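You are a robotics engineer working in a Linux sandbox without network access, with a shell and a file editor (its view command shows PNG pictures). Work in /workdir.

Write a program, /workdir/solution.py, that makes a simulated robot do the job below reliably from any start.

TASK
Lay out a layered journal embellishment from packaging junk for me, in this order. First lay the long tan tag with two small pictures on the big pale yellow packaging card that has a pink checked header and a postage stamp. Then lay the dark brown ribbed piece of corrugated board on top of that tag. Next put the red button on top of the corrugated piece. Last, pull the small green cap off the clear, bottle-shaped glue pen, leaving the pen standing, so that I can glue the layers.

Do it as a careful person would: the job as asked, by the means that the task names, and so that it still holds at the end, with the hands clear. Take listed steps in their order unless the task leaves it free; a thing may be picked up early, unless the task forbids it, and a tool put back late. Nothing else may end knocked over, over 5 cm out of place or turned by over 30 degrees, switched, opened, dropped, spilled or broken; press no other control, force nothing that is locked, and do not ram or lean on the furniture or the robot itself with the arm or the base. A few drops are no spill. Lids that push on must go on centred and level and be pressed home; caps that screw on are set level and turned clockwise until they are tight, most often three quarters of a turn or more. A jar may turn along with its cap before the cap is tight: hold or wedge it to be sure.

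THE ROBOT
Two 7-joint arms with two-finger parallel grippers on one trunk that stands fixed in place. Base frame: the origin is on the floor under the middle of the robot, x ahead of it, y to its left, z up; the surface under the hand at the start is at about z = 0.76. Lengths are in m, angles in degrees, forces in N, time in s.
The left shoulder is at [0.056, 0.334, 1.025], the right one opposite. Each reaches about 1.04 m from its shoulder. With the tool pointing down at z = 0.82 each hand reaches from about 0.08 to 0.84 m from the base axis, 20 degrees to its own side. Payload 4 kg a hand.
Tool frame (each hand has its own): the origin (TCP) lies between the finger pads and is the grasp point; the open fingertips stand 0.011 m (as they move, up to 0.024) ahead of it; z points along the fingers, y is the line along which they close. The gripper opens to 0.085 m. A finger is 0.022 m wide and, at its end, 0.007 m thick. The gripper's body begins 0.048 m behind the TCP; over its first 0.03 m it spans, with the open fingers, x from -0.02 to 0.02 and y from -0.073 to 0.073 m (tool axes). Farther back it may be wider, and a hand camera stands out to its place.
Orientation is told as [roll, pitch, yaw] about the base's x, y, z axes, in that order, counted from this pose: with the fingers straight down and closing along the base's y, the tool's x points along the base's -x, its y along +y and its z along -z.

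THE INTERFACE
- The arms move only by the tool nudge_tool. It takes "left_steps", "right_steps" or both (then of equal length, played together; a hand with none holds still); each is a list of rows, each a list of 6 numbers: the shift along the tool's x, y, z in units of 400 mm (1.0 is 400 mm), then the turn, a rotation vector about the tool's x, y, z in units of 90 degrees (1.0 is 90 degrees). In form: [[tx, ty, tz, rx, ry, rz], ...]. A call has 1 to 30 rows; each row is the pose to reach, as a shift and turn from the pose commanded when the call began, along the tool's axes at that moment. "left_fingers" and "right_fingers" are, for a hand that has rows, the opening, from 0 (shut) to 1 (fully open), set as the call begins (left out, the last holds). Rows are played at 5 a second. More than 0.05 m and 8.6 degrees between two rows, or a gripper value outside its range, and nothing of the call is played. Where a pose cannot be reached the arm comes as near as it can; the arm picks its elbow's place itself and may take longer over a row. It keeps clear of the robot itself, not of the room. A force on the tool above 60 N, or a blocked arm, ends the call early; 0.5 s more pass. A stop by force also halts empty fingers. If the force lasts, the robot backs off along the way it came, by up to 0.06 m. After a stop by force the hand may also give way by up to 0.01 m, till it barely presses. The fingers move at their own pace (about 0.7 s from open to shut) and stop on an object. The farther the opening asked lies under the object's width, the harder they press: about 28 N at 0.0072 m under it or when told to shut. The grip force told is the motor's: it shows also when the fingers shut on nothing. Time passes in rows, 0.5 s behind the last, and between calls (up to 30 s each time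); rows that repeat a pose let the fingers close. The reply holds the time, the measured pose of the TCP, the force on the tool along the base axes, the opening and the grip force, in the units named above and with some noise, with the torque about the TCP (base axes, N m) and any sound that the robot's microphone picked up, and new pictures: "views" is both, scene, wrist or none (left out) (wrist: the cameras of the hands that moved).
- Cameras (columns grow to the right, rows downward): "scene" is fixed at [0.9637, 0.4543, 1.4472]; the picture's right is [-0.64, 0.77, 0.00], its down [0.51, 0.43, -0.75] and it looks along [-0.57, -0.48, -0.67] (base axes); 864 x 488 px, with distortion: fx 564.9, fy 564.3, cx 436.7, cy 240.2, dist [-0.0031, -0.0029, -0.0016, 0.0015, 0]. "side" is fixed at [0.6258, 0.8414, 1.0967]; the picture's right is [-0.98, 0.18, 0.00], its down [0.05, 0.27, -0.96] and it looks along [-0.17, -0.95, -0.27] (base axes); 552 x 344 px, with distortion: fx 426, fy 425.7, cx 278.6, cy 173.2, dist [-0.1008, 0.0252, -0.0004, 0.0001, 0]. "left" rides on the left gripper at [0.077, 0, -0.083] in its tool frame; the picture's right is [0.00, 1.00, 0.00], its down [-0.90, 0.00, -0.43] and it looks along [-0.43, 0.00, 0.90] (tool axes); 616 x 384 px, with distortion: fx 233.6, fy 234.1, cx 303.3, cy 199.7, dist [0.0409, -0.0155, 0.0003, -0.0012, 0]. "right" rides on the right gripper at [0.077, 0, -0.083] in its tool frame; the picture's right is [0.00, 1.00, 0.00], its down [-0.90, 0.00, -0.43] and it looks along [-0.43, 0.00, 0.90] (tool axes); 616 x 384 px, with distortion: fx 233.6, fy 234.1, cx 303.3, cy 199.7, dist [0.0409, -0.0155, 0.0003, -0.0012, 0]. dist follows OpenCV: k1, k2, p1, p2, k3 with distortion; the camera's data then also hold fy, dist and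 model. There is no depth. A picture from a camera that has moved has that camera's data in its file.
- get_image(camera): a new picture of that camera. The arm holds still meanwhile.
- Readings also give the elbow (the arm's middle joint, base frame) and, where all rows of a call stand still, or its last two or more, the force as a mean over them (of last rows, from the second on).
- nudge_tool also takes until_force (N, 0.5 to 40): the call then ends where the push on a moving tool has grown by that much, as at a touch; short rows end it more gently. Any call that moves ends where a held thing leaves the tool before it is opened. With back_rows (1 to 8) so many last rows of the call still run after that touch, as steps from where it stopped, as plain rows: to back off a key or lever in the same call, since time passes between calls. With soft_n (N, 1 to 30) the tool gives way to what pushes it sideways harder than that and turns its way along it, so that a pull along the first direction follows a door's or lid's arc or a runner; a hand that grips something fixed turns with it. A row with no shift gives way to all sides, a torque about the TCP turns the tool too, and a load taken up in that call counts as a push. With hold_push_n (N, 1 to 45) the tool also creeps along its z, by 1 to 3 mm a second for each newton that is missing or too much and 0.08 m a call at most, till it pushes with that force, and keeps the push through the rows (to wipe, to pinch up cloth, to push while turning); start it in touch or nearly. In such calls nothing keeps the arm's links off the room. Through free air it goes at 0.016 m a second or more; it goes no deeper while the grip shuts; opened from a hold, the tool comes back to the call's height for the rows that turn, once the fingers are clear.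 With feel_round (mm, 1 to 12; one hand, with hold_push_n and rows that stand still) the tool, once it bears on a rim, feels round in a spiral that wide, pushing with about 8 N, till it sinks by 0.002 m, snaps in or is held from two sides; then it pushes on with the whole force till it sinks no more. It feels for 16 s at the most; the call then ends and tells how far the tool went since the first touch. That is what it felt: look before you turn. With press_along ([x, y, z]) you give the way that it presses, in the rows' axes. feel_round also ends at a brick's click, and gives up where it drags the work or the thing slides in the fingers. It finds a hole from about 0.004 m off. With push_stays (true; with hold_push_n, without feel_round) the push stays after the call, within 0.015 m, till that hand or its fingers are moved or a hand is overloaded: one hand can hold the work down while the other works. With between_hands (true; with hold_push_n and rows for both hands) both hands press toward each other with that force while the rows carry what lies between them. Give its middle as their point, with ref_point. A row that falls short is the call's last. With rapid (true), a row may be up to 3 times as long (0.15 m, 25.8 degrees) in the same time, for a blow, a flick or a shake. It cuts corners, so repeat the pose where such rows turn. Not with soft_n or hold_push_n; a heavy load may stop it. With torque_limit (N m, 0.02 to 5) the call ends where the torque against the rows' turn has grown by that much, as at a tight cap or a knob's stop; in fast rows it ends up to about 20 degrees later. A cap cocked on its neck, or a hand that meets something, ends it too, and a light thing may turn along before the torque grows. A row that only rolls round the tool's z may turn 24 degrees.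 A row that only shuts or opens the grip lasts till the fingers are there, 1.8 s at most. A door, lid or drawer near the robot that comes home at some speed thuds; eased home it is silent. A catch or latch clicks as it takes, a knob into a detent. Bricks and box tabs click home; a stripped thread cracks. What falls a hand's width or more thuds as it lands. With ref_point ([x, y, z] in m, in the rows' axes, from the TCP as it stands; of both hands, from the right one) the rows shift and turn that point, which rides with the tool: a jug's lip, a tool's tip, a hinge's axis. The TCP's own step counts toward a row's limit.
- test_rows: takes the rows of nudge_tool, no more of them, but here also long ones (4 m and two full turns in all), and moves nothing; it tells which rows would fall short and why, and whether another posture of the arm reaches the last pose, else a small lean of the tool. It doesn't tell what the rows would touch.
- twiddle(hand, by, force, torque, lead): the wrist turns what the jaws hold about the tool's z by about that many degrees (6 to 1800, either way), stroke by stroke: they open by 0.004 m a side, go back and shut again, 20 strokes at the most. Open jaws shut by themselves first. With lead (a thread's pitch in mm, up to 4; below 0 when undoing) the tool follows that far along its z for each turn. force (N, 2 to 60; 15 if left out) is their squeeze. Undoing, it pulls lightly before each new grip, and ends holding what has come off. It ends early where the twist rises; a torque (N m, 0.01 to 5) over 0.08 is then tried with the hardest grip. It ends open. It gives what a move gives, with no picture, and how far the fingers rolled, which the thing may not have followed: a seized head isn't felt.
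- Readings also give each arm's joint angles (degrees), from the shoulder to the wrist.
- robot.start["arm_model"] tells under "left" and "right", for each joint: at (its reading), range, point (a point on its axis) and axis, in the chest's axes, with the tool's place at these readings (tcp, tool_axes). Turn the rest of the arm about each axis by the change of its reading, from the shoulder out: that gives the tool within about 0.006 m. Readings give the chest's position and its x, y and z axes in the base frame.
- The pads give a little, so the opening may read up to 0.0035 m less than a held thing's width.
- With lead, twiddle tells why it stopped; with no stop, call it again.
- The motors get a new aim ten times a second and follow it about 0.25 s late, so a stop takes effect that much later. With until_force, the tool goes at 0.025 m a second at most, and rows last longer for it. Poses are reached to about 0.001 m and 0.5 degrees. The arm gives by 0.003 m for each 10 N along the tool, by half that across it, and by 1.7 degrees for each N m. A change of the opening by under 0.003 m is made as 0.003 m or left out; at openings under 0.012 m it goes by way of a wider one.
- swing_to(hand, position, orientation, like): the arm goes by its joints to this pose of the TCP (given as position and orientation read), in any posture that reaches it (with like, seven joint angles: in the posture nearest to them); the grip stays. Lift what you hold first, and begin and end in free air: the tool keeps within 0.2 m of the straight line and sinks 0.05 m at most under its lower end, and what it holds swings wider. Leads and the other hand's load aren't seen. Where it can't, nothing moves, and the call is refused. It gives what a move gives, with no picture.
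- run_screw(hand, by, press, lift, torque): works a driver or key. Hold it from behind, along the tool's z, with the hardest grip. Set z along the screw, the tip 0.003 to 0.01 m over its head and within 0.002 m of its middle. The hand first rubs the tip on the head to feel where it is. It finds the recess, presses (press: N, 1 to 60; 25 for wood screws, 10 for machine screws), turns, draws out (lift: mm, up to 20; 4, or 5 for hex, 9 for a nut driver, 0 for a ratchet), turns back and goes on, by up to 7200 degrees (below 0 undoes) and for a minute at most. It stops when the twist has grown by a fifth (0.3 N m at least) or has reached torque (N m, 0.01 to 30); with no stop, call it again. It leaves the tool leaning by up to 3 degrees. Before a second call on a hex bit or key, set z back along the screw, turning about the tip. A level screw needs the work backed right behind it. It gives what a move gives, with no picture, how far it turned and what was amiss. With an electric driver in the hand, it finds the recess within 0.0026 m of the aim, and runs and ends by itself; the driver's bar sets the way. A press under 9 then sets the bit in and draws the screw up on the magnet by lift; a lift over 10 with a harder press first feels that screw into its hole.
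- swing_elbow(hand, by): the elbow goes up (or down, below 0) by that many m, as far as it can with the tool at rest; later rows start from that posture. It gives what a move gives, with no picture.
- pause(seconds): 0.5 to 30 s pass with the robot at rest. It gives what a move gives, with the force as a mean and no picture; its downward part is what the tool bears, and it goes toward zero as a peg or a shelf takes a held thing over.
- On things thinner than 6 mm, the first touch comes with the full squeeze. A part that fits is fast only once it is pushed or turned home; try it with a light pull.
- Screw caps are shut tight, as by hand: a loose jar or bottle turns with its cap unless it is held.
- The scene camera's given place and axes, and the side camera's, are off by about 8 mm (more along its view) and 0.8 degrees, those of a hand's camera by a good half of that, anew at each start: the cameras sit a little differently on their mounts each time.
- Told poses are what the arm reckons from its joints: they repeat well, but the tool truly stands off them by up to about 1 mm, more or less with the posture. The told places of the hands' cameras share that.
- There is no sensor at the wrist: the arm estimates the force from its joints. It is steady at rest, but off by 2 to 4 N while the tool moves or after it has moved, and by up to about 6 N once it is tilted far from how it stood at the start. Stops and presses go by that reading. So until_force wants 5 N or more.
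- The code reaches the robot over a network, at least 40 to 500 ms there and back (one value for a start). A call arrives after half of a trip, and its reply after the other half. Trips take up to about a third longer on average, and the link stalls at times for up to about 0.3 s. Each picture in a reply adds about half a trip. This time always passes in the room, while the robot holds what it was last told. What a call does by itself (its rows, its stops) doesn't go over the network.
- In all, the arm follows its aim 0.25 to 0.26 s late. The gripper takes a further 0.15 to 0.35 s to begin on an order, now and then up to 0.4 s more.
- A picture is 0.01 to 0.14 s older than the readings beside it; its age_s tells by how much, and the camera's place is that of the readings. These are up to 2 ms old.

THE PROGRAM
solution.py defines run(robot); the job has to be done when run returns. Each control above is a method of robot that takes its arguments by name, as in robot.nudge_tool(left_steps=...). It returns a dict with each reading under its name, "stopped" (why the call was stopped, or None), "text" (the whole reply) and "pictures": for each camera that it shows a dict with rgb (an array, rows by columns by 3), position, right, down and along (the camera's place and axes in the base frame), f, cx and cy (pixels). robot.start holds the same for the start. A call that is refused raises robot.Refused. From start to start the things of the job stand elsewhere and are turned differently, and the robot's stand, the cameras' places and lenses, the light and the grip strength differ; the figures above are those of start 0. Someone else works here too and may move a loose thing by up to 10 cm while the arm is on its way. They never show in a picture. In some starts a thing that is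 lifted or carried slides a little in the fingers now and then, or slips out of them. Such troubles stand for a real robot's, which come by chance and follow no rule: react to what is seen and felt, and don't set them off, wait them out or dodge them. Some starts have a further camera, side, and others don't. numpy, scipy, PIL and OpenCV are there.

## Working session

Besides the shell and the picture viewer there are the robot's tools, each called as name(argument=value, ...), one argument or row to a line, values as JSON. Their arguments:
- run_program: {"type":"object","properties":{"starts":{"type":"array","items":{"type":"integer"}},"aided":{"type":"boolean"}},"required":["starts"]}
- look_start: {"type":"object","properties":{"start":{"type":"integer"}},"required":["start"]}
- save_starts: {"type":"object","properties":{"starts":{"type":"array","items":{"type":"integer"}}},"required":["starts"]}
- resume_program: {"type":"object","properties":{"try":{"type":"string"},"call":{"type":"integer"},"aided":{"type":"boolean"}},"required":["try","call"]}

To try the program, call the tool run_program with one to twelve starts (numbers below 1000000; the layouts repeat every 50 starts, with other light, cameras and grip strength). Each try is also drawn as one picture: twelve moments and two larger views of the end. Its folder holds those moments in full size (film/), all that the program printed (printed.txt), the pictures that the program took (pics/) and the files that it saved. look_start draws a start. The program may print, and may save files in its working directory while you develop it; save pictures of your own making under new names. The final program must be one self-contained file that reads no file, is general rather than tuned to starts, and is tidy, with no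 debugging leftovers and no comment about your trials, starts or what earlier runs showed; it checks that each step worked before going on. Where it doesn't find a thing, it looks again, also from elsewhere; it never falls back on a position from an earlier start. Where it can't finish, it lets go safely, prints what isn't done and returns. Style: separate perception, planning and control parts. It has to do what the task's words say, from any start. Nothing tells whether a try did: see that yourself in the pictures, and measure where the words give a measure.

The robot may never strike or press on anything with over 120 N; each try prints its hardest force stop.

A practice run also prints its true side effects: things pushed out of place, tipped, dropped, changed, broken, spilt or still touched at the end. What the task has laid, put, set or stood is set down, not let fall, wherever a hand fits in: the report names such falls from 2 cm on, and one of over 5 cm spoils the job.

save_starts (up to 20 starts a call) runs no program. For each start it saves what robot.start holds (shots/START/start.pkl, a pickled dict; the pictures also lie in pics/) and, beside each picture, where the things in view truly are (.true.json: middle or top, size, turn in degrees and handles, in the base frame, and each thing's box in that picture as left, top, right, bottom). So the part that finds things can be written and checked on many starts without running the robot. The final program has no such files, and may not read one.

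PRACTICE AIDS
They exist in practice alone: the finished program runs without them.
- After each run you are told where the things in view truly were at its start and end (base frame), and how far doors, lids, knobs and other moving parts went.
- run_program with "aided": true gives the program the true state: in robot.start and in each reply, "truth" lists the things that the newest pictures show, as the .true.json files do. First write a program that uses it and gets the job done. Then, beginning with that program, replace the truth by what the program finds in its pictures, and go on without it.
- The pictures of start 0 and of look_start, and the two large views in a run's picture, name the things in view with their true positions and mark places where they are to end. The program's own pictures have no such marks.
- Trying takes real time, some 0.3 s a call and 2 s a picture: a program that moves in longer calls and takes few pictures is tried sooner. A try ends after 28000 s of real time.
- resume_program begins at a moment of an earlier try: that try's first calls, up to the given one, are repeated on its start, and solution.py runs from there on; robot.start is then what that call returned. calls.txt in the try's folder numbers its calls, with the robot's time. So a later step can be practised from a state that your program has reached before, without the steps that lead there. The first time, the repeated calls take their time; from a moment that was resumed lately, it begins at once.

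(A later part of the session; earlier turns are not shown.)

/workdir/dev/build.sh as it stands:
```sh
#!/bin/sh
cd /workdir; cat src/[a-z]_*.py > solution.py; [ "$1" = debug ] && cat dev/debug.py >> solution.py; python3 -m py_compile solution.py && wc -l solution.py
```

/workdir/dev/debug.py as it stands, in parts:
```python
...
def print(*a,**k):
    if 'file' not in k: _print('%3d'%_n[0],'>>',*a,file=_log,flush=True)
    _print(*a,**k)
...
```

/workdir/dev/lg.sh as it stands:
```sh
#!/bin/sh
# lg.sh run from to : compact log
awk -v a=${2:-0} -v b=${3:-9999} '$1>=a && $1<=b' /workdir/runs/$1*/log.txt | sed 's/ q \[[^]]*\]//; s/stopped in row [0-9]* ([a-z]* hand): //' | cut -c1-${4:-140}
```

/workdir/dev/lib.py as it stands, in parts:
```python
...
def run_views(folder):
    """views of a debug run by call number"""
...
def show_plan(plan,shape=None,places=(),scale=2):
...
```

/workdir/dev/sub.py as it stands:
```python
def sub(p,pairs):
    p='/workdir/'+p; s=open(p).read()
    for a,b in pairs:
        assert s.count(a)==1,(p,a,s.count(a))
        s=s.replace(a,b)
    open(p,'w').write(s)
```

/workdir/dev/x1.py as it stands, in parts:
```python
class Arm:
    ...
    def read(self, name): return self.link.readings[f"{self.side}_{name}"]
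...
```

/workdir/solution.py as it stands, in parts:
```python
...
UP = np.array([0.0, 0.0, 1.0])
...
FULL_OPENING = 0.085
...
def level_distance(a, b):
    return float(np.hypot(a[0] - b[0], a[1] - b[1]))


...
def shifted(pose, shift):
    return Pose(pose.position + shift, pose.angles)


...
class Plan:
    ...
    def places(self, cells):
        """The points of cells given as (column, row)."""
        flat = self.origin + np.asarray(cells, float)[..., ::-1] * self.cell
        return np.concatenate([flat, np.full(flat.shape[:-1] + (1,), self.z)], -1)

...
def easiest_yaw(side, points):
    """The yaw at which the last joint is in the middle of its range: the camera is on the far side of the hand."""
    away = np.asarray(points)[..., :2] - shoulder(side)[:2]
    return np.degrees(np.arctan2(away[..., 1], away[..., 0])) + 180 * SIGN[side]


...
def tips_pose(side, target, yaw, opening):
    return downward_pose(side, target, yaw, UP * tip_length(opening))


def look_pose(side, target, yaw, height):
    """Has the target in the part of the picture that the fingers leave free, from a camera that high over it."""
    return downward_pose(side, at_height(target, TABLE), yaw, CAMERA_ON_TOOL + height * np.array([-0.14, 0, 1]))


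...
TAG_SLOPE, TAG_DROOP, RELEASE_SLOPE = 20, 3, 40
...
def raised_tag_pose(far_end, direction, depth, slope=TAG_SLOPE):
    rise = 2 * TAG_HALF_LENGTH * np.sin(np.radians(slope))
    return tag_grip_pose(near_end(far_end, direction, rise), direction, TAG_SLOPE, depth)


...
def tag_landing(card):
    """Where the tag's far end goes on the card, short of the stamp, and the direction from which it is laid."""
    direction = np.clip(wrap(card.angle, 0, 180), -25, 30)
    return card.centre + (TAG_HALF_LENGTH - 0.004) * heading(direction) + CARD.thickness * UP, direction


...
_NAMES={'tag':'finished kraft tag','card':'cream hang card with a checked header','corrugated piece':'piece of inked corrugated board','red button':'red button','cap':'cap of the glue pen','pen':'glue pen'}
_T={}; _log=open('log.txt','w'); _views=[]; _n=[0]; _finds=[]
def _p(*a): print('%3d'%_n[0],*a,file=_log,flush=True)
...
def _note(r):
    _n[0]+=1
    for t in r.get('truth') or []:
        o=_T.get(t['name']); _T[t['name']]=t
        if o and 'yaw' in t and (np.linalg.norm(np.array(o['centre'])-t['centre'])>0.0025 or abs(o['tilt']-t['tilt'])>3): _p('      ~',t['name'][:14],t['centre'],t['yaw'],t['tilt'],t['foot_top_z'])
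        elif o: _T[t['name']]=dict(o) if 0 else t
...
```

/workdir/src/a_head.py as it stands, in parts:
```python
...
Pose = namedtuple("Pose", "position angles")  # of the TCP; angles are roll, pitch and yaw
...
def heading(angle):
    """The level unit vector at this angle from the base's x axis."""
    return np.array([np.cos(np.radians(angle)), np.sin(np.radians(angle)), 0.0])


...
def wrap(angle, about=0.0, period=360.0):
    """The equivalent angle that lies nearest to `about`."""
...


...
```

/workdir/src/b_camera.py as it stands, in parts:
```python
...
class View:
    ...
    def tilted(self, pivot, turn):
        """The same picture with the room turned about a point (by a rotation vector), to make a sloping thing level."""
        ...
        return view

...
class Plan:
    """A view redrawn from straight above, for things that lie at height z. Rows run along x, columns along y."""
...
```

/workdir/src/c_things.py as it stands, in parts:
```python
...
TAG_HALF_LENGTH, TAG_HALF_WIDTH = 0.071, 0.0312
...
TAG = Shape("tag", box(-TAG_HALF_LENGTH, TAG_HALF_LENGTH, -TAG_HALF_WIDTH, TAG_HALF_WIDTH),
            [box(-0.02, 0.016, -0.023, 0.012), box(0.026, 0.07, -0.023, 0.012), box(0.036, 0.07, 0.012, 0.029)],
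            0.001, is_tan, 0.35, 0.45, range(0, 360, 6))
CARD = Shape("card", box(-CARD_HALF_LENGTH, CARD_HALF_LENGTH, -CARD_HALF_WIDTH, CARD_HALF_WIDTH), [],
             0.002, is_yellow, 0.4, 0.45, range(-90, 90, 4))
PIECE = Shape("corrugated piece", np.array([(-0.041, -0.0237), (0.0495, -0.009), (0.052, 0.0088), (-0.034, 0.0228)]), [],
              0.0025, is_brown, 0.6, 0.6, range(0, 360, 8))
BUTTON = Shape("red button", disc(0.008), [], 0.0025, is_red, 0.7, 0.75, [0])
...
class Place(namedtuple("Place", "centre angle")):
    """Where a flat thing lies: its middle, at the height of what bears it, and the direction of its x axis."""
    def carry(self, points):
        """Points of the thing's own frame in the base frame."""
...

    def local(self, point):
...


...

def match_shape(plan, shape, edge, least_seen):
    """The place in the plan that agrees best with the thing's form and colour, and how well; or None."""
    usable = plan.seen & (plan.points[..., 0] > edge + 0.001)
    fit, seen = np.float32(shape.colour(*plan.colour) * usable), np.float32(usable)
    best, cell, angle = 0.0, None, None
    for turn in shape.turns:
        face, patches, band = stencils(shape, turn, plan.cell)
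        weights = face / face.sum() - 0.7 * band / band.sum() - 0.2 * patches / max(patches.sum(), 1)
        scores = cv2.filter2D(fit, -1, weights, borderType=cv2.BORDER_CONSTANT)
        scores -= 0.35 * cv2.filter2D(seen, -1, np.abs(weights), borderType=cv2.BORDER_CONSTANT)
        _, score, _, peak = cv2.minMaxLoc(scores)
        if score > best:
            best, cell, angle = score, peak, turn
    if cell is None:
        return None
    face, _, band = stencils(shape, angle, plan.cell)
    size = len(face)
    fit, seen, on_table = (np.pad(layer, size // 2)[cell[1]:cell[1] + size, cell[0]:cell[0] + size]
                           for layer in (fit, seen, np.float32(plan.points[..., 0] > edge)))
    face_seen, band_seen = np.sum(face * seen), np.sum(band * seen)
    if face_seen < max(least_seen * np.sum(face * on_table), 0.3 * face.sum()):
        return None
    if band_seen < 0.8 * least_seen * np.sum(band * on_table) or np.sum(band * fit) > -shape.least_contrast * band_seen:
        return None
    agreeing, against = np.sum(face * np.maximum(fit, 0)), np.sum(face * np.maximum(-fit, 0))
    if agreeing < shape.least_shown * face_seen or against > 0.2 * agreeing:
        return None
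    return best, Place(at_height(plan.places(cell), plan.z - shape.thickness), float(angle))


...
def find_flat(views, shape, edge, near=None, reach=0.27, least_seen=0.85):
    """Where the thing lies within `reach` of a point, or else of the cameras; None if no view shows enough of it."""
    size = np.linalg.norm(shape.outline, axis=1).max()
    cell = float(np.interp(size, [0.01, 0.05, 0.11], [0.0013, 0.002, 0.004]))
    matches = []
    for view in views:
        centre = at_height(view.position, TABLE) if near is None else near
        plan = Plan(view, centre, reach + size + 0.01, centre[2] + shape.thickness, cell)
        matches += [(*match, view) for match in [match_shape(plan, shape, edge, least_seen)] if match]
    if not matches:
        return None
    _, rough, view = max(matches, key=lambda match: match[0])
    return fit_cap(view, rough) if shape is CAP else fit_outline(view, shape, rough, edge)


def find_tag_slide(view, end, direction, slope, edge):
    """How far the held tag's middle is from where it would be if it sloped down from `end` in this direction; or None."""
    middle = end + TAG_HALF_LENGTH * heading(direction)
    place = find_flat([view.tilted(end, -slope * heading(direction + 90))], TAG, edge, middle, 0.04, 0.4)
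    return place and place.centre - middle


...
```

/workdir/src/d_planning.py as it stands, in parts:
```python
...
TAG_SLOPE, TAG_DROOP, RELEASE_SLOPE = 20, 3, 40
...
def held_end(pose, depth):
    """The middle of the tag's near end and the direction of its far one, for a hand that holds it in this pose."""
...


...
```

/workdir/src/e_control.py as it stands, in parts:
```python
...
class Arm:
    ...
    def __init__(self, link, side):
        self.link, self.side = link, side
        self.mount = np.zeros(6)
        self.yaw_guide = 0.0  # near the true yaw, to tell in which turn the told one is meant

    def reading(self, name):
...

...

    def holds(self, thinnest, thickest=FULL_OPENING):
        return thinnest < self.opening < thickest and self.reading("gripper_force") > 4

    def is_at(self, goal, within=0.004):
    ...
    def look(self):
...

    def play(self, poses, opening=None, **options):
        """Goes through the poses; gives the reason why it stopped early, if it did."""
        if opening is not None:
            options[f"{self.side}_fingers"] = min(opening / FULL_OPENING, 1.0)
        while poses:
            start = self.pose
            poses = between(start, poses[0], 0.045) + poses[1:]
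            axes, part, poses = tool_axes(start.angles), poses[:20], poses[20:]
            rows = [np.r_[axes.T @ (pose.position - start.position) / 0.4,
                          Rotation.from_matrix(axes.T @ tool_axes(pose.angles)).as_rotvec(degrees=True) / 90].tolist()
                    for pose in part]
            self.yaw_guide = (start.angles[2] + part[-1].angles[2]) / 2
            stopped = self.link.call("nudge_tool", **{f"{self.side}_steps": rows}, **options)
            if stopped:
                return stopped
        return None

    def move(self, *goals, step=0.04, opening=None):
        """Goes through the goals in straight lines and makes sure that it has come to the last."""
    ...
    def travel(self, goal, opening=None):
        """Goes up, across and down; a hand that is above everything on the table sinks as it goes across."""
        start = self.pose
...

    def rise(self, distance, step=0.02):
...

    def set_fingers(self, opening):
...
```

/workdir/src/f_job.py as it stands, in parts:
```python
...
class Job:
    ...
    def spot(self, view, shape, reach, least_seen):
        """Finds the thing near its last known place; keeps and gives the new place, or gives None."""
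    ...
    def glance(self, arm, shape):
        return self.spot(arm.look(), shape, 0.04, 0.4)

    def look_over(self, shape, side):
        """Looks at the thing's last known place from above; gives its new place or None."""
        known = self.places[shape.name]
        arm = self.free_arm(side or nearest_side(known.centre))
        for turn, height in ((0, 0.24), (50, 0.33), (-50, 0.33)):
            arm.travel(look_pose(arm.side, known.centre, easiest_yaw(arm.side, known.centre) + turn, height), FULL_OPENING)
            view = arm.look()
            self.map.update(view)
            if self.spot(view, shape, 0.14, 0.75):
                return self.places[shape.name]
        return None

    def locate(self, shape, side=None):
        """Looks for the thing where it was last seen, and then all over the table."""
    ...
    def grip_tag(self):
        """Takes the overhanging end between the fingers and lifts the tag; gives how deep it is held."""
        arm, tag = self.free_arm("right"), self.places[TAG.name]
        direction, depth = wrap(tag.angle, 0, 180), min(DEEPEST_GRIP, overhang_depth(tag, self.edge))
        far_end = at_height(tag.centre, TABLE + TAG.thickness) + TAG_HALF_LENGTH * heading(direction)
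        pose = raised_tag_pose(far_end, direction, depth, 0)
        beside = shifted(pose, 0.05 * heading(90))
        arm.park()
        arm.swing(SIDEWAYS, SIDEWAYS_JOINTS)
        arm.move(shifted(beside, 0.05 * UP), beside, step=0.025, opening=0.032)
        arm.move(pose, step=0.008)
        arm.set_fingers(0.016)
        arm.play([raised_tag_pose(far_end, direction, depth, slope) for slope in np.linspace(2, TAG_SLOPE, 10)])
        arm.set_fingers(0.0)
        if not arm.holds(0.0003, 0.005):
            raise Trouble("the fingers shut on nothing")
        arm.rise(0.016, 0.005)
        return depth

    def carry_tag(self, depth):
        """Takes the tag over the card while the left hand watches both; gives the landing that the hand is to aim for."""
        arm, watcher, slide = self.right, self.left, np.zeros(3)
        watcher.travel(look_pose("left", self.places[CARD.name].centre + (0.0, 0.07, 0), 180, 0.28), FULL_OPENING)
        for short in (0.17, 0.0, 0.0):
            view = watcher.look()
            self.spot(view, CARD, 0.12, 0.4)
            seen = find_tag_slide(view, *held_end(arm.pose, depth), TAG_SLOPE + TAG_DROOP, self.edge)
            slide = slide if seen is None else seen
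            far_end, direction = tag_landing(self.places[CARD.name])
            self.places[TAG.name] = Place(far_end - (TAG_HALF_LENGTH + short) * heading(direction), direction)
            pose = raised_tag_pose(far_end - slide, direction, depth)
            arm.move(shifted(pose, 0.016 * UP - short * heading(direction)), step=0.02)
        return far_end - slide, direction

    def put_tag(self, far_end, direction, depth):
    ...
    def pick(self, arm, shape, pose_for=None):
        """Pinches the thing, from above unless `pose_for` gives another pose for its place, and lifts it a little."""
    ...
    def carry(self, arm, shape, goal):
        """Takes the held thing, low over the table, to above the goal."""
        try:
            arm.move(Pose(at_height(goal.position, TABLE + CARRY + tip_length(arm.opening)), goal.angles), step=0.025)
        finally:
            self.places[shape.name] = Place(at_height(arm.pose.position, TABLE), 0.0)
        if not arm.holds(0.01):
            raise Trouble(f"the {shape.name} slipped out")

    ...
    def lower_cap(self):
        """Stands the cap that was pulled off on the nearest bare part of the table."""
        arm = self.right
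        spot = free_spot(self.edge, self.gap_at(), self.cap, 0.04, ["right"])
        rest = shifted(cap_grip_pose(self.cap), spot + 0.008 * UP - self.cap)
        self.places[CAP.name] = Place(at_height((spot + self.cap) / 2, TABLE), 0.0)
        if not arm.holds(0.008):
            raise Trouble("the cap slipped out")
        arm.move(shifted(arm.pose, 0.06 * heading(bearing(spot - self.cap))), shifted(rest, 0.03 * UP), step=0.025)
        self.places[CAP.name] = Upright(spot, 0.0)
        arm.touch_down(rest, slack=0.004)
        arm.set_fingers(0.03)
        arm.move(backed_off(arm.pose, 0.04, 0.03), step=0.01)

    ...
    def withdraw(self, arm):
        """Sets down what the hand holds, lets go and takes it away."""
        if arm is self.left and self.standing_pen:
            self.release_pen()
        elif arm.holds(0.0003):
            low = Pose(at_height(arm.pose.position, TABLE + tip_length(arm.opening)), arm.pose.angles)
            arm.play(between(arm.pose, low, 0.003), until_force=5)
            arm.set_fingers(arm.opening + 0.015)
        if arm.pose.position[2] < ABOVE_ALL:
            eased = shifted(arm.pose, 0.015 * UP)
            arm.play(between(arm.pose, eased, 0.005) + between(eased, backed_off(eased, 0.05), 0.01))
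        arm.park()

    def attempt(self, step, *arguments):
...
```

```bash
cd /workdir; for s in 11 12 15; do echo == $s; grep -n -A22 "move<rise<grip_tag" runs/029_start$s/log.txt | head -24 | sed 's/ q \[[^]]*\]//' | cut -c1-140; done
```

```text
== 11
64: 61 t173 move<rise<grip_tag r [0.2806, -0.1825, 0.8275] [-70, 0, 43] Fz -1.5 w 0.0009 19.5 
65- 61       ~ finished kraft [0.342, -0.229, 0.796] -46.0 22 [0.767, 0.825]
66- 62 t176 move<travel<carry_tag l [0.6351, 0.216, 0.957] [0, 0, -180] Fz 1.0 w 0.0852 0.0 
67- 63    find card 0.12 [0.665, 0.146, 0.76] 5 err [-2.4, 1.0] 0.4
68- 63    find tag 0.04 none
69- 63    slide None
70- 64 t181 move<carry_tag<lay_tag r [0.427, 0.1112, 0.828] [-70, 0, 95] Fz 0.9 w 0.0009 20.0 
71- 64       ~ finished kraft [0.51, 0.116, 0.796] -10.0 23 [0.765, 0.826]
72- 65    find card 0.12 [0.672, 0.146, 0.76] 5 err [4.2, 0.9] 0.4
73- 65    find tag 0.04 [0.513, 0.118, 0.827] 350 err [4.5, 4.6] -0.5
74- 65    slide [ 12.6 -11.7   0. ]
75- 66 t185 move<carry_tag<lay_tag r [0.5903, 0.1397, 0.8278] [-70, 0, 95] Fz 1.3 w 0.0009 20.4 
76- 66       ~ finished kraft [0.674, 0.144, 0.796] -10.0 23 [0.765, 0.826]
77- 67    find card 0.12 [0.667, 0.146, 0.76] 6 err [-0.8, 0.7] 0.7
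78- 67    find tag 0.04 [0.757, 0.033, 0.826] 312 err [102.5, -93.7] -38.4
79- 67    slide [  93.6 -125.3    0. ]
80- 68 t189 move<carry_tag<lay_tag r [0.5044, 0.2517, 0.828] [-70, 0, 96] Fz 1.8 w 0.0009 19.7 
81- 68       ~ finished kraft [0.589, 0.257, 0.8] -9.0 19 [0.773, 0.826]
82- 69 t190 move<put_tag<lay_tag r [0.5038, 0.2529, 0.8145] [-70, 0, 96] Fz 1.0 w 0.0009 19.6 
83- 69       ~ finished kraft [0.59, 0.258, 0.793] -9.0 13 [0.772, 0.813]
84- 70 t192 set_fingers<put_tag<lay_tag r [0.5041, 0.2526, 0.8141] [-70, 0, 96] Fz 1.2 w 0.0201 0.1 
85- 70       ~ finished kraft [0.589, 0.255, 0.786] -10.0 20 [0.759, 0.813]
86- 71 t195 put_tag<lay_tag<attempt r [0.504, 0.252, 0.7938] [-50, 0, 96] Fz 0.4 w 0.0201 0.2 
== 12
75: 70 t174 move<rise<grip_tag r [0.3256, -0.1953, 0.8275] [-70, 0, 39] Fz 0.9 w 0.0029 31.9 
76- 70       ~ finished kraft [0.379, -0.244, 0.801] 129.0 22 [0.772, 0.83]
77- 71 t177 move<travel<carry_tag l [0.6847, 0.1644, 0.957] [0, 0, 180] Fz 0.2 w 0.0852 0.0 
78- 72    find card 0.12 [0.722, 0.095, 0.76] 5 err [4.7, -0.7] 0.2
79- 72    find tag 0.04 none
80- 72    slide None
81- 73 t182 move<carry_tag<lay_tag r [0.4831, 0.0615, 0.8287] [-70, 0, 95] Fz -0.3 w 0.0029 31.6 
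82- 73       ~ finished kraft [0.549, 0.08, 0.802] -174.0 22 [0.773, 0.831]
83- 74    find card 0.12 [0.718, 0.094, 0.76] 6 err [0.8, -1.1] 0.9
84- 74    find tag 0.04 [0.561, 0.079, 0.827] 187 err [-9.8, 4.3] 0.1
85- 74    slide [ 4.5 -1.7  0. ]
86- 75 t185 move<carry_tag<lay_tag r [0.6454, 0.0762, 0.8269] [-70, 0, 96] Fz -0.5 w 0.0029 32.0 
87- 75       ~ finished kraft [0.711, 0.095, 0.8] -174.0 22 [0.771, 0.829]
88- 76    find card 0.12 [0.714, 0.094, 0.76] 6 err [-3.2, -1.2] 0.6
89- 76    find tag 0.04 [0.807, -0.019, 0.826] 313 err [-80.9, 125.4] -53.8
90- 76    slide [  88.7 -114.1    0. ]
91- 77 t188 move<carry_tag<lay_tag r [0.5562, 0.1889, 0.8294] [-70, 0, 96] Fz -0.1 w 0.0029 31.4 
92- 77       ~ finished kraft [0.622, 0.208, 0.802] -173.0 23 [0.771, 0.832]
93- 78 t190 move<put_tag<lay_tag r [0.5571, 0.189, 0.8147] [-70, 0, 96] Fz -0.3 w 0.0029 31.2 
94- 78       ~ finished kraft [0.625, 0.208, 0.795] -174.0 15 [0.773, 0.817]
95- 79 t191 set_fingers<put_tag<lay_tag r [0.5571, 0.189, 0.8147] [-70, 0, 96] Fz -0.3 w 0.0199 0.1 
96- 79       ~ finished kraft [0.623, 0.208, 0.79] -174.0 13 [0.769, 0.81]
97- 80 t194 put_tag<lay_tag<attempt r [0.5575, 0.19, 0.7933] [-50, 0, 95] Fz 0.6 w 0.0199 0.0 
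== 15
75: 70 t177 move<rise<grip_tag r [0.372, -0.1833, 0.8281] [-70, 0, 45] Fz -1.9 w 0.0008 18.8 
76- 70       ~ finished kraft [0.434, -0.227, 0.797] -45.0 23 [0.768, 0.826]
77- 71 t180 move<travel<carry_tag l [0.7227, 0.1648, 0.955] [0, 3, 180] Fz 0.0 w 0.0853 0.1 
78- 72    find card 0.12 [0.763, 0.094, 0.76] 6 err [-4.6, -0.8] 0.6
79- 72    find tag 0.04 none
80- 72    slide None
81- 73 t185 move<carry_tag<lay_tag r [0.524, 0.0592, 0.8291] [-70, 0, 96] Fz -0.6 w 0.0008 18.5 
82- 73       ~ finished kraft [0.602, 0.077, 0.798] 6.0 23 [0.769, 0.827]
83- 74    find card 0.12 [0.763, 0.094, 0.76] 6 err [-4.7, -0.8] 0.7
84- 74    find tag 0.04 [0.601, 0.078, 0.828] 5 err [1.1, 2.6] -1.1
85- 74    slide [ 3.8 -1.   0. ]
86- 75 t188 move<carry_tag<lay_tag r [0.6908, 0.0757, 0.8281] [-70, 0, 96] Fz -2.3 w 0.0008 18.4 
87- 75       ~ finished kraft [0.768, 0.094, 0.797] 6.0 23 [0.768, 0.826]
88- 76    find card 0.12 [0.762, 0.094, 0.76] 5 err [-5.6, -0.6] 0.4
89- 76    find tag 0.04 [0.767, 0.093, 0.827] 6 err [1.4, 1.0] -0.8
90- 76    slide [ 3.5 -2.1  0. ]
91- 77 t190 move<carry_tag<lay_tag r [0.6891, 0.0776, 0.8275] [-70, 0, 95] Fz -1.8 w 0.0008 18.3 
92- 78 t191 move<put_tag<lay_tag r [0.6902, 0.0777, 0.8146] [-70, 0, 95] Fz -0.1 w 0.0008 19.0 
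93- 78       ~ finished kraft [0.769, 0.096, 0.787] 5.0 19 [0.762, 0.812]
94- 79 t193 set_fingers<put_tag<lay_tag r [0.6902, 0.0776, 0.8147] [-70, 0, 95] Fz -0.2 w 0.0199 0.1 
95- 79       ~ finished kraft [0.768, 0.095, 0.783] 5.0 15 [0.762, 0.803]
96- 80 t196 put_tag<lay_tag<attempt r [0.6898, 0.078, 0.7938] [-50, 0, 95] Fz -0.3 w 0.0199 0.2 
97- 80       ~ finished kraft [0.767, 0.094, 0.771] 6.0 6 [0.762, 0.78]
```

```bash
cd /workdir; python3 - <<'E'
exec(open('dev/sub.py').read())
sub('src/c_things.py',[('''def match_shape(plan, shape, edge, least_seen):
    """The place in the plan that agrees best with the thing's form and colour, and how well; or None."""
''','''def match_shape(plan, shape, edge, reach, least_seen):
    """The place within reach of the plan's middle that agrees best with the thing's form and colour, and how well; or None."""
    away = np.abs(plan.points - plan.points.mean(axis=(0, 1))).max(axis=2)
'''),
('cv2.minMaxLoc(scores)','cv2.minMaxLoc(scores, np.uint8(away < reach + 0.02))'),
('''    if cell is None:
        return None
    face, _, band''','''    if cell is None or away[cell[::-1]] > reach:
        return None
    face, _, band'''),
('match_shape(plan, shape, edge, least_seen)] if match]','match_shape(plan, shape, edge, reach, least_seen)] if match]')])
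sub('src/f_job.py',[('if self.spot(view, shape, 0.14, 0.75):','if self.spot(view, shape, 0.03, 0.75) or self.spot(view, shape, 0.14, 0.75):'),
('return self.spot(arm.look(), shape, 0.04, 0.4)','return self.spot(arm.look(), shape, 0.05, 0.4)')])
E
cat > /tmp/v.py <<'E'
exec(open('dev/lib.py').read())
import re
ims=[]
for d,k in (('11',67),('12',76),('15',76)):
    d='runs/029_start'+d
    V=run_views(d); v=V[k]
    L=[l for l in open(d+'/log.txt') if 'move<carry_tag<lay_tag r' in l and int(l.split()[0])<v.n][-1]
    m=re.search(r'r \[([^]]*)\] \[([^]]*)\]',L); p=np.array(eval(m[1])); a=np.array(eval(m[2]),float)
    end,direction=held_end(Pose(p,a),0.02)
    w=v.tilted(end,-(TAG_SLOPE+3)*heading(direction+90))
    exp=Place(end+TAG_HALF_LENGTH*heading(direction),direction)
    f=find_flat([w],TAG,0,exp.centre,0.04,0.4)
    print(d,f and (np.round(exp.local(f.centre)*1000),round(wrap(f.angle-direction,0,180))))
    ims.append(show_plan(Plan(w,exp.centre,0.14,exp.centre[2]+0.001),TAG,[f,exp],1))
    ims.append(cv2.resize(v.rgb[...,::-1],(562,281)))
cv2.imwrite('/tmp/o.png',np.vstack([np.hstack(ims[i:i+2]) for i in range(0,6,2)]))
E
python3 /tmp/v.py
```

```text
runs/029_start11 (array([13., -3.]), -23)
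runs/029_start12 (array([ 6., -4.]), -1)
runs/029_start15 (array([ 3., -3.]), 0)
```

View /tmp/o.png

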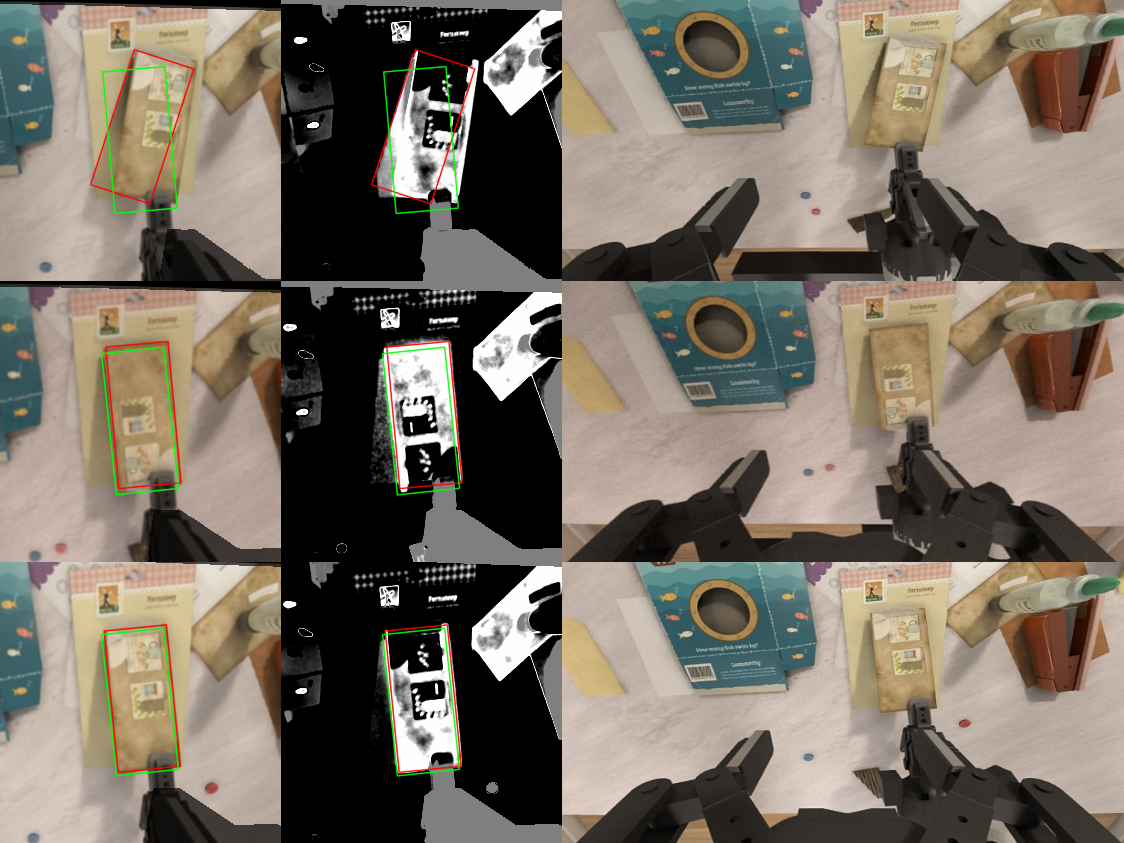

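```bash
cd /workdir; grep -E ">>" runs/029_start15/log.txt | cut -c1-190 | uniq -f1 | head -30; dev/lg.sh 029_start15 92 150 135
```

```text
121 >> Trouble: the fingers did not get hold of the corrugated piece.
247 >> FAILED the fingers did not get hold of the corrugated piece
259 >> Trouble: the fingers did not get hold of the corrugated piece.
349 >> FAILED the fingers did not get hold of the corrugated piece
360 >> Trouble: the fingers did not get hold of the corrugated piece.
448 >> FAILED the fingers did not get hold of the corrugated piece
459 >> Trouble: the fingers did not get hold of the corrugated piece.
547 >> FAILED the fingers did not get hold of the corrugated piece
563 >> Trouble: the red button slipped out.
614 >> Trouble: the red button was not found.
 92 t219 move<travel<hover l [0.4976, 0.1072, 0.8104] [0, 0, -156] Fz 0.3 w 0.0853 0.2 
 93    find corrugated piece 0.04 [0.499, 0.107, 0.76] 203 err [-1.7, 2.3] 0.5
 94 t221 set_fingers<hover<pick l [0.4976, 0.1071, 0.8108] [0, 0, -156] Fz 0.2 w 0.0525 0.0 
 95 t223 touch_down<pick<stack l [0.499, 0.106, 0.7889] [0, 0, -156] Fz 1.8 w 0.0525 0.0 
 96 t225 touch_down<pick<stack l [0.4996, 0.1064, 0.7808] [0, 0, -156] Fz 1.1 w 0.0525 0.7 the force on the tool changed by as much as 
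 97 t226 move<pick<stack l [0.4987, 0.1069, 0.7818] [0, 0, -157] Fz -0.1 w 0.0525 0.0 
 98 t227 set_fingers<pick<stack l [0.4989, 0.1069, 0.7828] [0, 0, -157] Fz 2.5 w 0.0389 19.8 
 99 t229 move<rise<pick l [0.4984, 0.1072, 0.7995] [0, 0, -157] Fz -2.5 w 0.0389 19.8 
 99       ~ piece of inked [0.498, 0.102, 0.778] 125.0 1 [0.774, 0.781]
100 t230 move<carry<stack l [0.6018, 0.0769, 0.8011] [0, 0, -174] Fz -0.4 w 0.0389 19.2 
100       ~ piece of inked [0.6, 0.072, 0.779] 108.0 2 [0.776, 0.783]
101 t233 move<carry<put l [0.7574, 0.0924, 0.8007] [0, 6, -174] Fz 0.5 w 0.0389 19.8 
101       ~ piece of inked [0.758, 0.087, 0.779] 109.0 7 [0.771, 0.787]
102 t234 touch_down<put<stack l [0.7575, 0.0939, 0.7934] [0, 6, -174] Fz 1.0 w 0.0389 19.9 
102       ~ piece of inked [0.758, 0.089, 0.772] 109.0 7 [0.764, 0.78]
103 t236 touch_down<put<stack l [0.7581, 0.0933, 0.7861] [0, 6, -174] Fz 1.9 w 0.0384 19.2 the force on the tool changed by as much as 
103       ~ piece of inked [0.759, 0.088, 0.765] 108.0 3 [0.76, 0.77]
104 t236 move<rise<put l [0.758, 0.0932, 0.7862] [0, 6, -174] Fz 1.3 w 0.0384 19.6 
105 t238 set_fingers<put<stack l [0.758, 0.0933, 0.7861] [0, 6, -174] Fz 0.9 w 0.0483 0.1 
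106 t239 move<rise<put l [0.7582, 0.0932, 0.8173] [0, 6, -174] Fz -2.5 w 0.0483 0.1 
107 t242 move<travel<look_over l [0.7128, 0.1094, 0.9147] [0, 2, 161] Fz -0.3 w 0.0853 0.1 
108    find corrugated piece 0.14 [0.76, 0.093, 0.763] 186 err [-0.9, 1.9] 0.1
109 t244 move<travel<look_over l [0.7142, 0.1101, 0.916] [0, 2, 161] Fz 0.1 w 0.0853 0.1 
110    find tag 0.14 [0.76, 0.093, 0.762] 6 err [-3.9, 1.6] -0.2
111 t246 move<travel<look_over l [0.7132, 0.1079, 0.9162] [0, 2, 161] Fz -0.9 w 0.0853 0.1 
112    find corrugated piece 0.14 [0.76, 0.093, 0.763] 186 err [-0.7, 2.2] 0.1
113 t248 move<travel<look_over l [0.7138, 0.1094, 0.9151] [0, 2, 161] Fz 1.1 w 0.0853 0.1 
114    find tag 0.14 [0.76, 0.093, 0.762] 6 err [-4.0, 1.6] -0.2
115 t252 move<travel<hover l [0.7575, 0.0936, 0.8144] [0, 6, -174] Fz 1.6 w 0.0853 0.1 
116    find corrugated piece 0.04 [0.76, 0.093, 0.763] 186 err [-1.5, 1.7] 0.1
117 t254 set_fingers<hover<pick l [0.7572, 0.0932, 0.8133] [0, 6, -174] Fz 1.0 w 0.0525 0.1 
118 t255 touch_down<pick<_drop l [0.7586, 0.0926, 0.7924] [0, 6, -174] Fz 2.2 w 0.0525 0.0 
119 t257 touch_down<pick<_drop l [0.7583, 0.0923, 0.7839] [0, 6, -174] Fz 1.7 w 0.0525 0.5 the force on the tool changed by as much as 
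120 t258 move<pick<_drop l [0.7576, 0.0936, 0.7845] [0, 6, -174] Fz 0.9 w 0.0525 0.1 
121 t260 set_fingers<pick<_drop l [0.7576, 0.0933, 0.7867] [0, 6, -174] Fz 3.2 w 0.0353 0.7 
121 >> Trouble: the fingers did not get hold of the corrugated piece.
122 t261 withdraw<attempt<run l [0.7576, 0.0946, 0.7902] [0, 6, -174] Fz -1.0 w 0.0279 0.2 the held thing left the tool; the commanded 
123 t265 park<withdraw<attempt l [0.4995, 0.0952, 0.9706] [0, 7, -174] Fz -0.4 w 0.0332 0.1 
124 t271 swing<park<withdraw l [0.3998, 0.4402, 0.9997] [0, 0, 120] Fz 0.2 w 0.0332 0.1 
125 t275 move<travel<look_over l [0.713, 0.1077, 0.9167] [0, 2, 161] Fz 0.2 w 0.0853 0.1 
126    find corrugated piece 0.14 [0.761, 0.093, 0.763] 187 err [-1.1, 3.0] -0.2
127 t277 move<travel<look_over l [0.7139, 0.1092, 0.9156] [0, 2, 161] Fz 1.4 w 0.0853 0.1 
128    find tag 0.14 [0.76, 0.094, 0.762] 6 err [-4.8, 1.6] -0.2
129 t280 move<travel<hover l [0.7583, 0.0911, 0.8146] [0, 6, -173] Fz 1.0 w 0.0853 0.2 
130    find corrugated piece 0.04 [0.762, 0.094, 0.763] 187 err [-2.1, 1.9] -0.2
131 t282 set_fingers<hover<pick l [0.7583, 0.0922, 0.8134] [0, 6, -173] Fz 1.4 w 0.0525 0.1 
132 t284 touch_down<pick<_drop l [0.7597, 0.0936, 0.7923] [0, 6, -173] Fz 1.1 w 0.0525 0.0 
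133 t286 touch_down<pick<_drop l [0.7595, 0.094, 0.7835] [0, 6, -173] Fz 3.0 w 0.0525 0.0 the force on the tool changed by as much as w
134 t287 move<pick<_drop l [0.7592, 0.0944, 0.7845] [0, 6, -173] Fz 0.5 w 0.0525 0.0 
135 t289 set_fingers<pick<_drop l [0.7607, 0.0935, 0.7879] [0, 6, -173] Fz 2.6 w 0.0349 0.5 
135       ~ piece of inked [0.76, 0.085, 0.768] 112.0 29 [0.746, 0.79]
135 >> Trouble: the fingers did not get hold of the corrugated piece.
136 t292 withdraw<attempt<run l [0.7544, 0.0936, 0.8496] [0, 6, -173] Fz -0.7 w 0.0344 0.1 
136       ~ piece of inked [0.76, 0.087, 0.764] 108.0 2 [0.76, 0.768]
137 t295 park<withdraw<attempt l [0.4998, 0.0941, 0.9698] [0, 6, -173] Fz -0.9 w 0.0344 0.1 
138 t301 swing<park<withdraw l [0.4002, 0.4396, 0.9997] [0, 0, 120] Fz 0.4 w 0.0344 0.1 
139 t305 move<travel<look_over l [0.7135, 0.1081, 0.9147] [0, 2, 161] Fz 1.5 w 0.0853 0.1 
140    find corrugated piece 0.14 [0.76, 0.091, 0.763] 186 err [-0.5, 2.8] 0.1
141 t308 move<travel<look_over l [0.7138, 0.1107, 0.9161] [0, 2, 161] Fz -0.3 w 0.0853 0.1 
142    find tag 0.14 [0.76, 0.093, 0.762] 6 err [-4.3, 1.9] -0.1
143 t311 move<travel<hover l [0.7579, 0.0897, 0.8142] [0, 6, -174] Fz 0.2 w 0.0853 0.1 
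144    find corrugated piece 0.04 [0.761, 0.092, 0.763] 186 err [-1.2, 2.3] 0.0
145 t313 set_fingers<hover<pick l [0.7575, 0.0901, 0.8135] [0, 6, -174] Fz -0.2 w 0.0521 0.1 
146 t315 touch_down<pick<_drop l [0.7587, 0.0912, 0.7913] [0, 6, -174] Fz 2.4 w 0.0521 0.1 
147 t317 touch_down<pick<_drop l [0.7599, 0.0918, 0.7837] [0, 6, -174] Fz 5.0 w 0.0521 0.4 
148 t318 move<pick<_drop l [0.7597, 0.0917, 0.7838] [0, 6, -174] Fz 4.6 w 0.0525 0.4 
149 t320 set_fingers<pick<_drop l [0.7591, 0.0902, 0.7876] [0, 6, -174] Fz 6.8 w 0.0328 5.4 
149 >> Trouble: the fingers did not get hold of the corrugated piece.
150 t321 withdraw<attempt<run l [0.7593, 0.0898, 0.7898] [0, 6, -174] Fz -0.1 w 0.0288 0.0 the held thing left the tool; the commanded 
```

```bash
cd /workdir; dev/lg.sh 029_start15 548 572 150
```

```text
548 t1277 move<travel<look_over r [0.6042, -0.0437, 0.9174] [0, 0, -152] Fz -1.6 w 0.0853 0.1 
549    find red button 0.14 [0.644, -0.022, 0.76] -0 err [0.6, -0.4] 0.0
550 t1279 park<free_arm<look_over r [0.5001, -0.0442, 0.97] [0, 0, -152] Fz -1.3 w 0.0853 0.0 
551 t1284 swing<park<free_arm r [0.4003, -0.4405, 1.0002] [0, 0, -120] Fz -3.1 w 0.0853 0.0 
552 t1288 move<travel<look_over l [0.7291, 0.0728, 0.913] [0, 6, 159] Fz 1.0 w 0.0853 0.1 
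553    find corrugated piece 0.14 [0.788, 0.045, 0.762] 178 err [-0.7, 2.8] -0.4
554 t1292 move<travel<hover l [0.6444, -0.0227, 0.8141] [0, 0, 149] Fz -1.2 w 0.0853 0.1 
555    find red button 0.04 [0.643, -0.024, 0.76] 0 err [-0.2, -1.6] 0.0
556 t1294 set_fingers<hover<pick l [0.6441, -0.023, 0.8141] [0, 0, 149] Fz -0.5 w 0.0344 0.0 
557 t1295 touch_down<pick<stack l [0.6428, -0.0239, 0.7906] [0, 0, 148] Fz 0.5 w 0.0344 0.0 
558 t1297 touch_down<pick<stack l [0.6423, -0.0232, 0.7834] [0, 0, 148] Fz 1.6 w 0.0344 0.4 the force on the tool changed by as much as was asked; the
559 t1299 move<pick<stack l [0.6438, -0.0233, 0.7837] [0, 0, 149] Fz -0.7 w 0.0344 0.0 
560 t1301 set_fingers<pick<stack l [0.6437, -0.0237, 0.7844] [0, 0, 149] Fz -0.2 w 0.0155 25.7 
561 t1303 move<rise<pick l [0.6427, -0.023, 0.8016] [0, 0, 149] Fz 0.0 w 0.0155 25.9 
561       ~ red button [0.642, -0.022, 0.779] 133.0 0 [0.777, 0.78]
562 t1305 move<carry<stack l [0.6283, 0.0524, 0.8018] [0, 0, 178] Fz -0.5 w 0.0155 26.0 
562       ~ red button [0.627, 0.053, 0.779] 162.0 0 [0.777, 0.78]
563 t1307 move<carry<put l [0.7833, 0.0462, 0.803] [4, 12, 178] Fz -0.7 w 0.0155 0.3 
563       ~ red button [0.787, 0.045, 0.78] 162.0 13 [0.777, 0.784]
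563 >> Trouble: the red button slipped out.
564 t1310 withdraw<attempt<run l [0.7741, 0.0498, 0.8665] [4, 12, 178] Fz -0.1 w 0.0155 25.9 
564       ~ red button [0.777, 0.048, 0.844] 162.0 12 [0.841, 0.847]
565 t1313 park<withdraw<attempt l [0.4992, 0.051, 0.9694] [4, 12, 178] Fz 1.4 w 0.0155 25.9 
565       ~ red button [0.503, 0.05, 0.947] 162.0 13 [0.944, 0.95]
566 t1319 swing<park<withdraw l [0.4001, 0.4407, 1.0006] [0, 0, 120] Fz -0.6 w 0.0155 26.2 
566       ~ red button [0.399, 0.443, 0.978] 104.0 1 [0.976, 0.979]
567 t1323 move<travel<look_over r [0.7187, 0.013, 0.9068] [0, 11, -152] Fz -1.3 w 0.0853 0.0 
568    find red button 0.14 none
569 t1326 move<travel<look_over r [0.7201, -0.0132, 0.9936] [11, 10, -102] Fz -1.3 w 0.0853 0.0 
570    find red button 0.14 none
571 t1331 move<travel<look_over r [0.6987, 0.0282, 0.9926] [-11, 10, 158] Fz -0.9 w 0.0853 0.0 
572    find red button 0.14 none
```

```bash
cd /workdir; python3 - <<'E'
import glob,re
n=0
for f in sorted(glob.glob('runs/02*/log.txt')):
    last={}
    rows=[]
    for l in open(f):
        m=re.match(r'\s*(\d+) t\d+ (\S+) ([lr]) .* w ([\d.]+) ([\d.]+) ',l)
        if m: rows.append((int(m[1]),m[2],m[3],float(m[4]),float(m[5])))
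    for h in 'lr':
        r=[x for x in rows if x[2]==h]
        for a,b,c in zip(r,r[1:],r[2:]):
            if a[4]>8 and abs(a[3]-b[3])<0.001:
                n+=1
                if b[4]<0.5*a[4]: print(f[5:17],a[3:],b,c[3:])
        for a,b in zip(r,r[1:]):
            if 'set_fingers' in a[1] and a[4]<8 and b[4]>8 and abs(a[3]-b[3])<0.001: print('first',f[5:17],a,b)
print(n)
E
grep -h "set_fingers<hold_pen\|set_fingers<pull_cap\|set_fingers<grip_tag" runs/028*/log.txt | awk '{print $3,$(NF-10),$(NF-9),$(NF-8)}' | sort | awk '{printf "%s %s %s | ",substr($1,13,4),$3,$4}'
```

```text
029_start15/ (0.0155, 26.0) (563, 'move<carry<put', 'l', 0.0155, 0.3) (0.0155, 25.9)
702
grip 0.0007 29.9 | grip 0.0008 18.8 | grip 0.0008 19.1 | grip 0.0008 21.9 | grip 0.0008 32.1 | grip 0.0009 19.8 | grip 0.0009 34.5 | grip 0.0029 15.7 | grip 0.0029 15.9 | grip 0.003 19.6 | grip 0.0156 0.0 | grip 0.0156 0.1 | grip 0.0156 0.1 | grip 0.0156 0.1 | grip 0.016 0.1 | grip 0.0161 0.0 | grip 0.0163 0.0 | grip 0.0163 0.1 | grip 0.0164 0.1 | grip 0.0165 0.2 | hold 0.0334 19.7 | hold 0.0335 22.4 | hold 0.0336 17.9 | hold 0.0336 20.3 | hold 0.0336 21.9 | hold 0.0336 32.1 | hold 0.0337 15.9 | hold 0.0337 19.2 | hold 0.0337 20.0 | pull 0.0112 18.6 | pull 0.0113 29.6 | pull 0.0115 18.7 | pull 0.0118 23.9 | pull 0.012 15.2 | pull 0.012 22.9 | pull 0.012 25.0 | pull 0.0121 15.6 | pull 0.0121 18.7 | 
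```

```bash
cd /workdir; python3 - <<'E'
exec(open('dev/sub.py').read())
sub('src/e_control.py',[('''    def holds(self, thinnest, thickest=FULL_OPENING):
        return thinnest < self.opening < thickest and self.reading("gripper_force") > 4
''','''    def holds(self, thinnest=0.0003, thickest=FULL_OPENING):
        """Whether something that thick keeps the fingers apart. The grip force alone won't tell, as it lapses at times."""
        held_open = self.opening > self.asked_opening + 0.002 or not self.asked_opening
        return thinnest < self.opening < thickest and (held_open or self.reading("gripper_force") > 4)
'''),
('''        self.mount = np.zeros(6)
''','''        self.mount, self.asked_opening = np.zeros(6), FULL_OPENING
'''),
('''            options[f"{self.side}_fingers"] = min(opening / FULL_OPENING, 1.0)
''','''            self.asked_opening = min(opening, FULL_OPENING)
            options[f"{self.side}_fingers"] = self.asked_opening / FULL_OPENING
''')])
sub('src/f_job.py',[('elif arm.holds(0.0003):','elif arm.holds():'),('arm.holds(0.0003, 0.005)','arm.holds(thickest=0.005)'),('if not arm.holds(0.01):','if not arm.holds():'),('if not arm.holds(0.008):','if not arm.holds():'),
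('''        arm, watcher, slide = self.right, self.left, np.zeros(3)
        watcher.travel(look_pose("left", self.places[CARD.name].centre + (0.0, 0.07, 0), 180, 0.28), FULL_OPENING)
        for short in (0.17, 0.0, 0.0):
            view = watcher.look()
            self.spot(view, CARD, 0.12, 0.4)
            seen = find_tag_slide(view, *held_end(arm.pose, depth), TAG_SLOPE + TAG_DROOP, self.edge)
            slide = slide if seen is None else seen
            far_end, direction = tag_landing(self.places[CARD.name])
            self.places[TAG.name] = Place(far_end - (TAG_HALF_LENGTH + short) * heading(direction), direction)
            pose = raised_tag_pose(far_end - slide, direction, depth)
            arm.move(shifted(pose, 0.016 * UP - short * heading(direction)), step=0.02)
        return far_end - slide, direction
''','''        arm, watcher = self.right, self.left
        watcher.travel(look_pose("left", self.places[CARD.name].centre + (0.0, 0.07, 0), 180, 0.28), FULL_OPENING)
        for short in (0.17, 0.0):
            view = watcher.look()
            self.spot(view, CARD, 0.12, 0.4)
            far_end, direction = tag_landing(self.places[CARD.name])
            self.places[TAG.name] = Place(far_end - (TAG_HALF_LENGTH + short) * heading(direction), direction)
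            if not short:
                far_end = far_end - find_tag_slide(view, *held_end(arm.pose, depth), TAG_SLOPE + TAG_DROOP, self.edge)
            arm.move(shifted(raised_tag_pose(far_end, direction, depth), 0.016 * UP - short * heading(direction)), step=0.02)
        return far_end, direction
''')])
sub('src/c_things.py',[('''in this direction; or None."""
    middle = end''','''in this direction, as far as seen."""
    middle = end'''),('return place and place.centre - middle','return place.centre - middle if place else np.zeros(3)')])
E
cat > dev/e13.py <<'E'
def _drop(job,shape,support,dx,dy,turn):
    arm=job.left; job.locate(shape,'left'); base=job.locate(support,'left')
    yaw=wrap(base.angle,easiest_yaw('left',base.centre),180); job.pick(arm,shape)
    if level_distance(arm.pose.position,base.centre)>0.12: job.carry(arm,shape,tips_pose('left',base.centre+0.16*heading(yaw),yaw,arm.opening))
    job.carry(arm,shape,tips_pose('left',base.centre+dx*heading(yaw)+dy*heading(yaw+90),yaw+turn,arm.opening))
    arm.set_fingers(arm.opening+0.012); arm.rise(0.04)
def _state():
    return ' '.join('%s%s'%(k[:3],_T[v]['centre']+[_T[v]['yaw']]) for k,v in _NAMES.items() if k in('card','tag','corrugated piece','red button') and v in _T)
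TRIES=3
def run(robot):
    _note(robot.start); _n[0]=0
    job=Job(robot); job.attempt(job.survey); job.attempt(job.lay_tag)
    far=job.edge>0.38
    try:
      for shape,support,specs in ((PIECE,TAG,[(0.04,0,0),(0.11,0,0),(0.075,0,0),(0.02,0.018,20)][:1 if far else 9]),(BUTTON,PIECE,[(0.047,0,0),(0.1,0,0),(0.08,0,0),(0.06,0,0),(0.035,0,0),(0.022,0.004,0),(0,0.014,0)])):
        for spec in specs:
            job.attempt(_drop,job,shape,support,*spec); job.pinches.clear(); job.locate(shape,'left'); _p('>> DROPPED',shape.name,spec,_state())
            job.attempt(job.stack,shape,support); _p('>>   AFTER',job.pinches[shape.name],_state())
    except Trouble as e: print('FAILED',e)
E
dev/build.sh debug; cat dev/e13.py >> solution.py
```

```text
1557 solution.py
```

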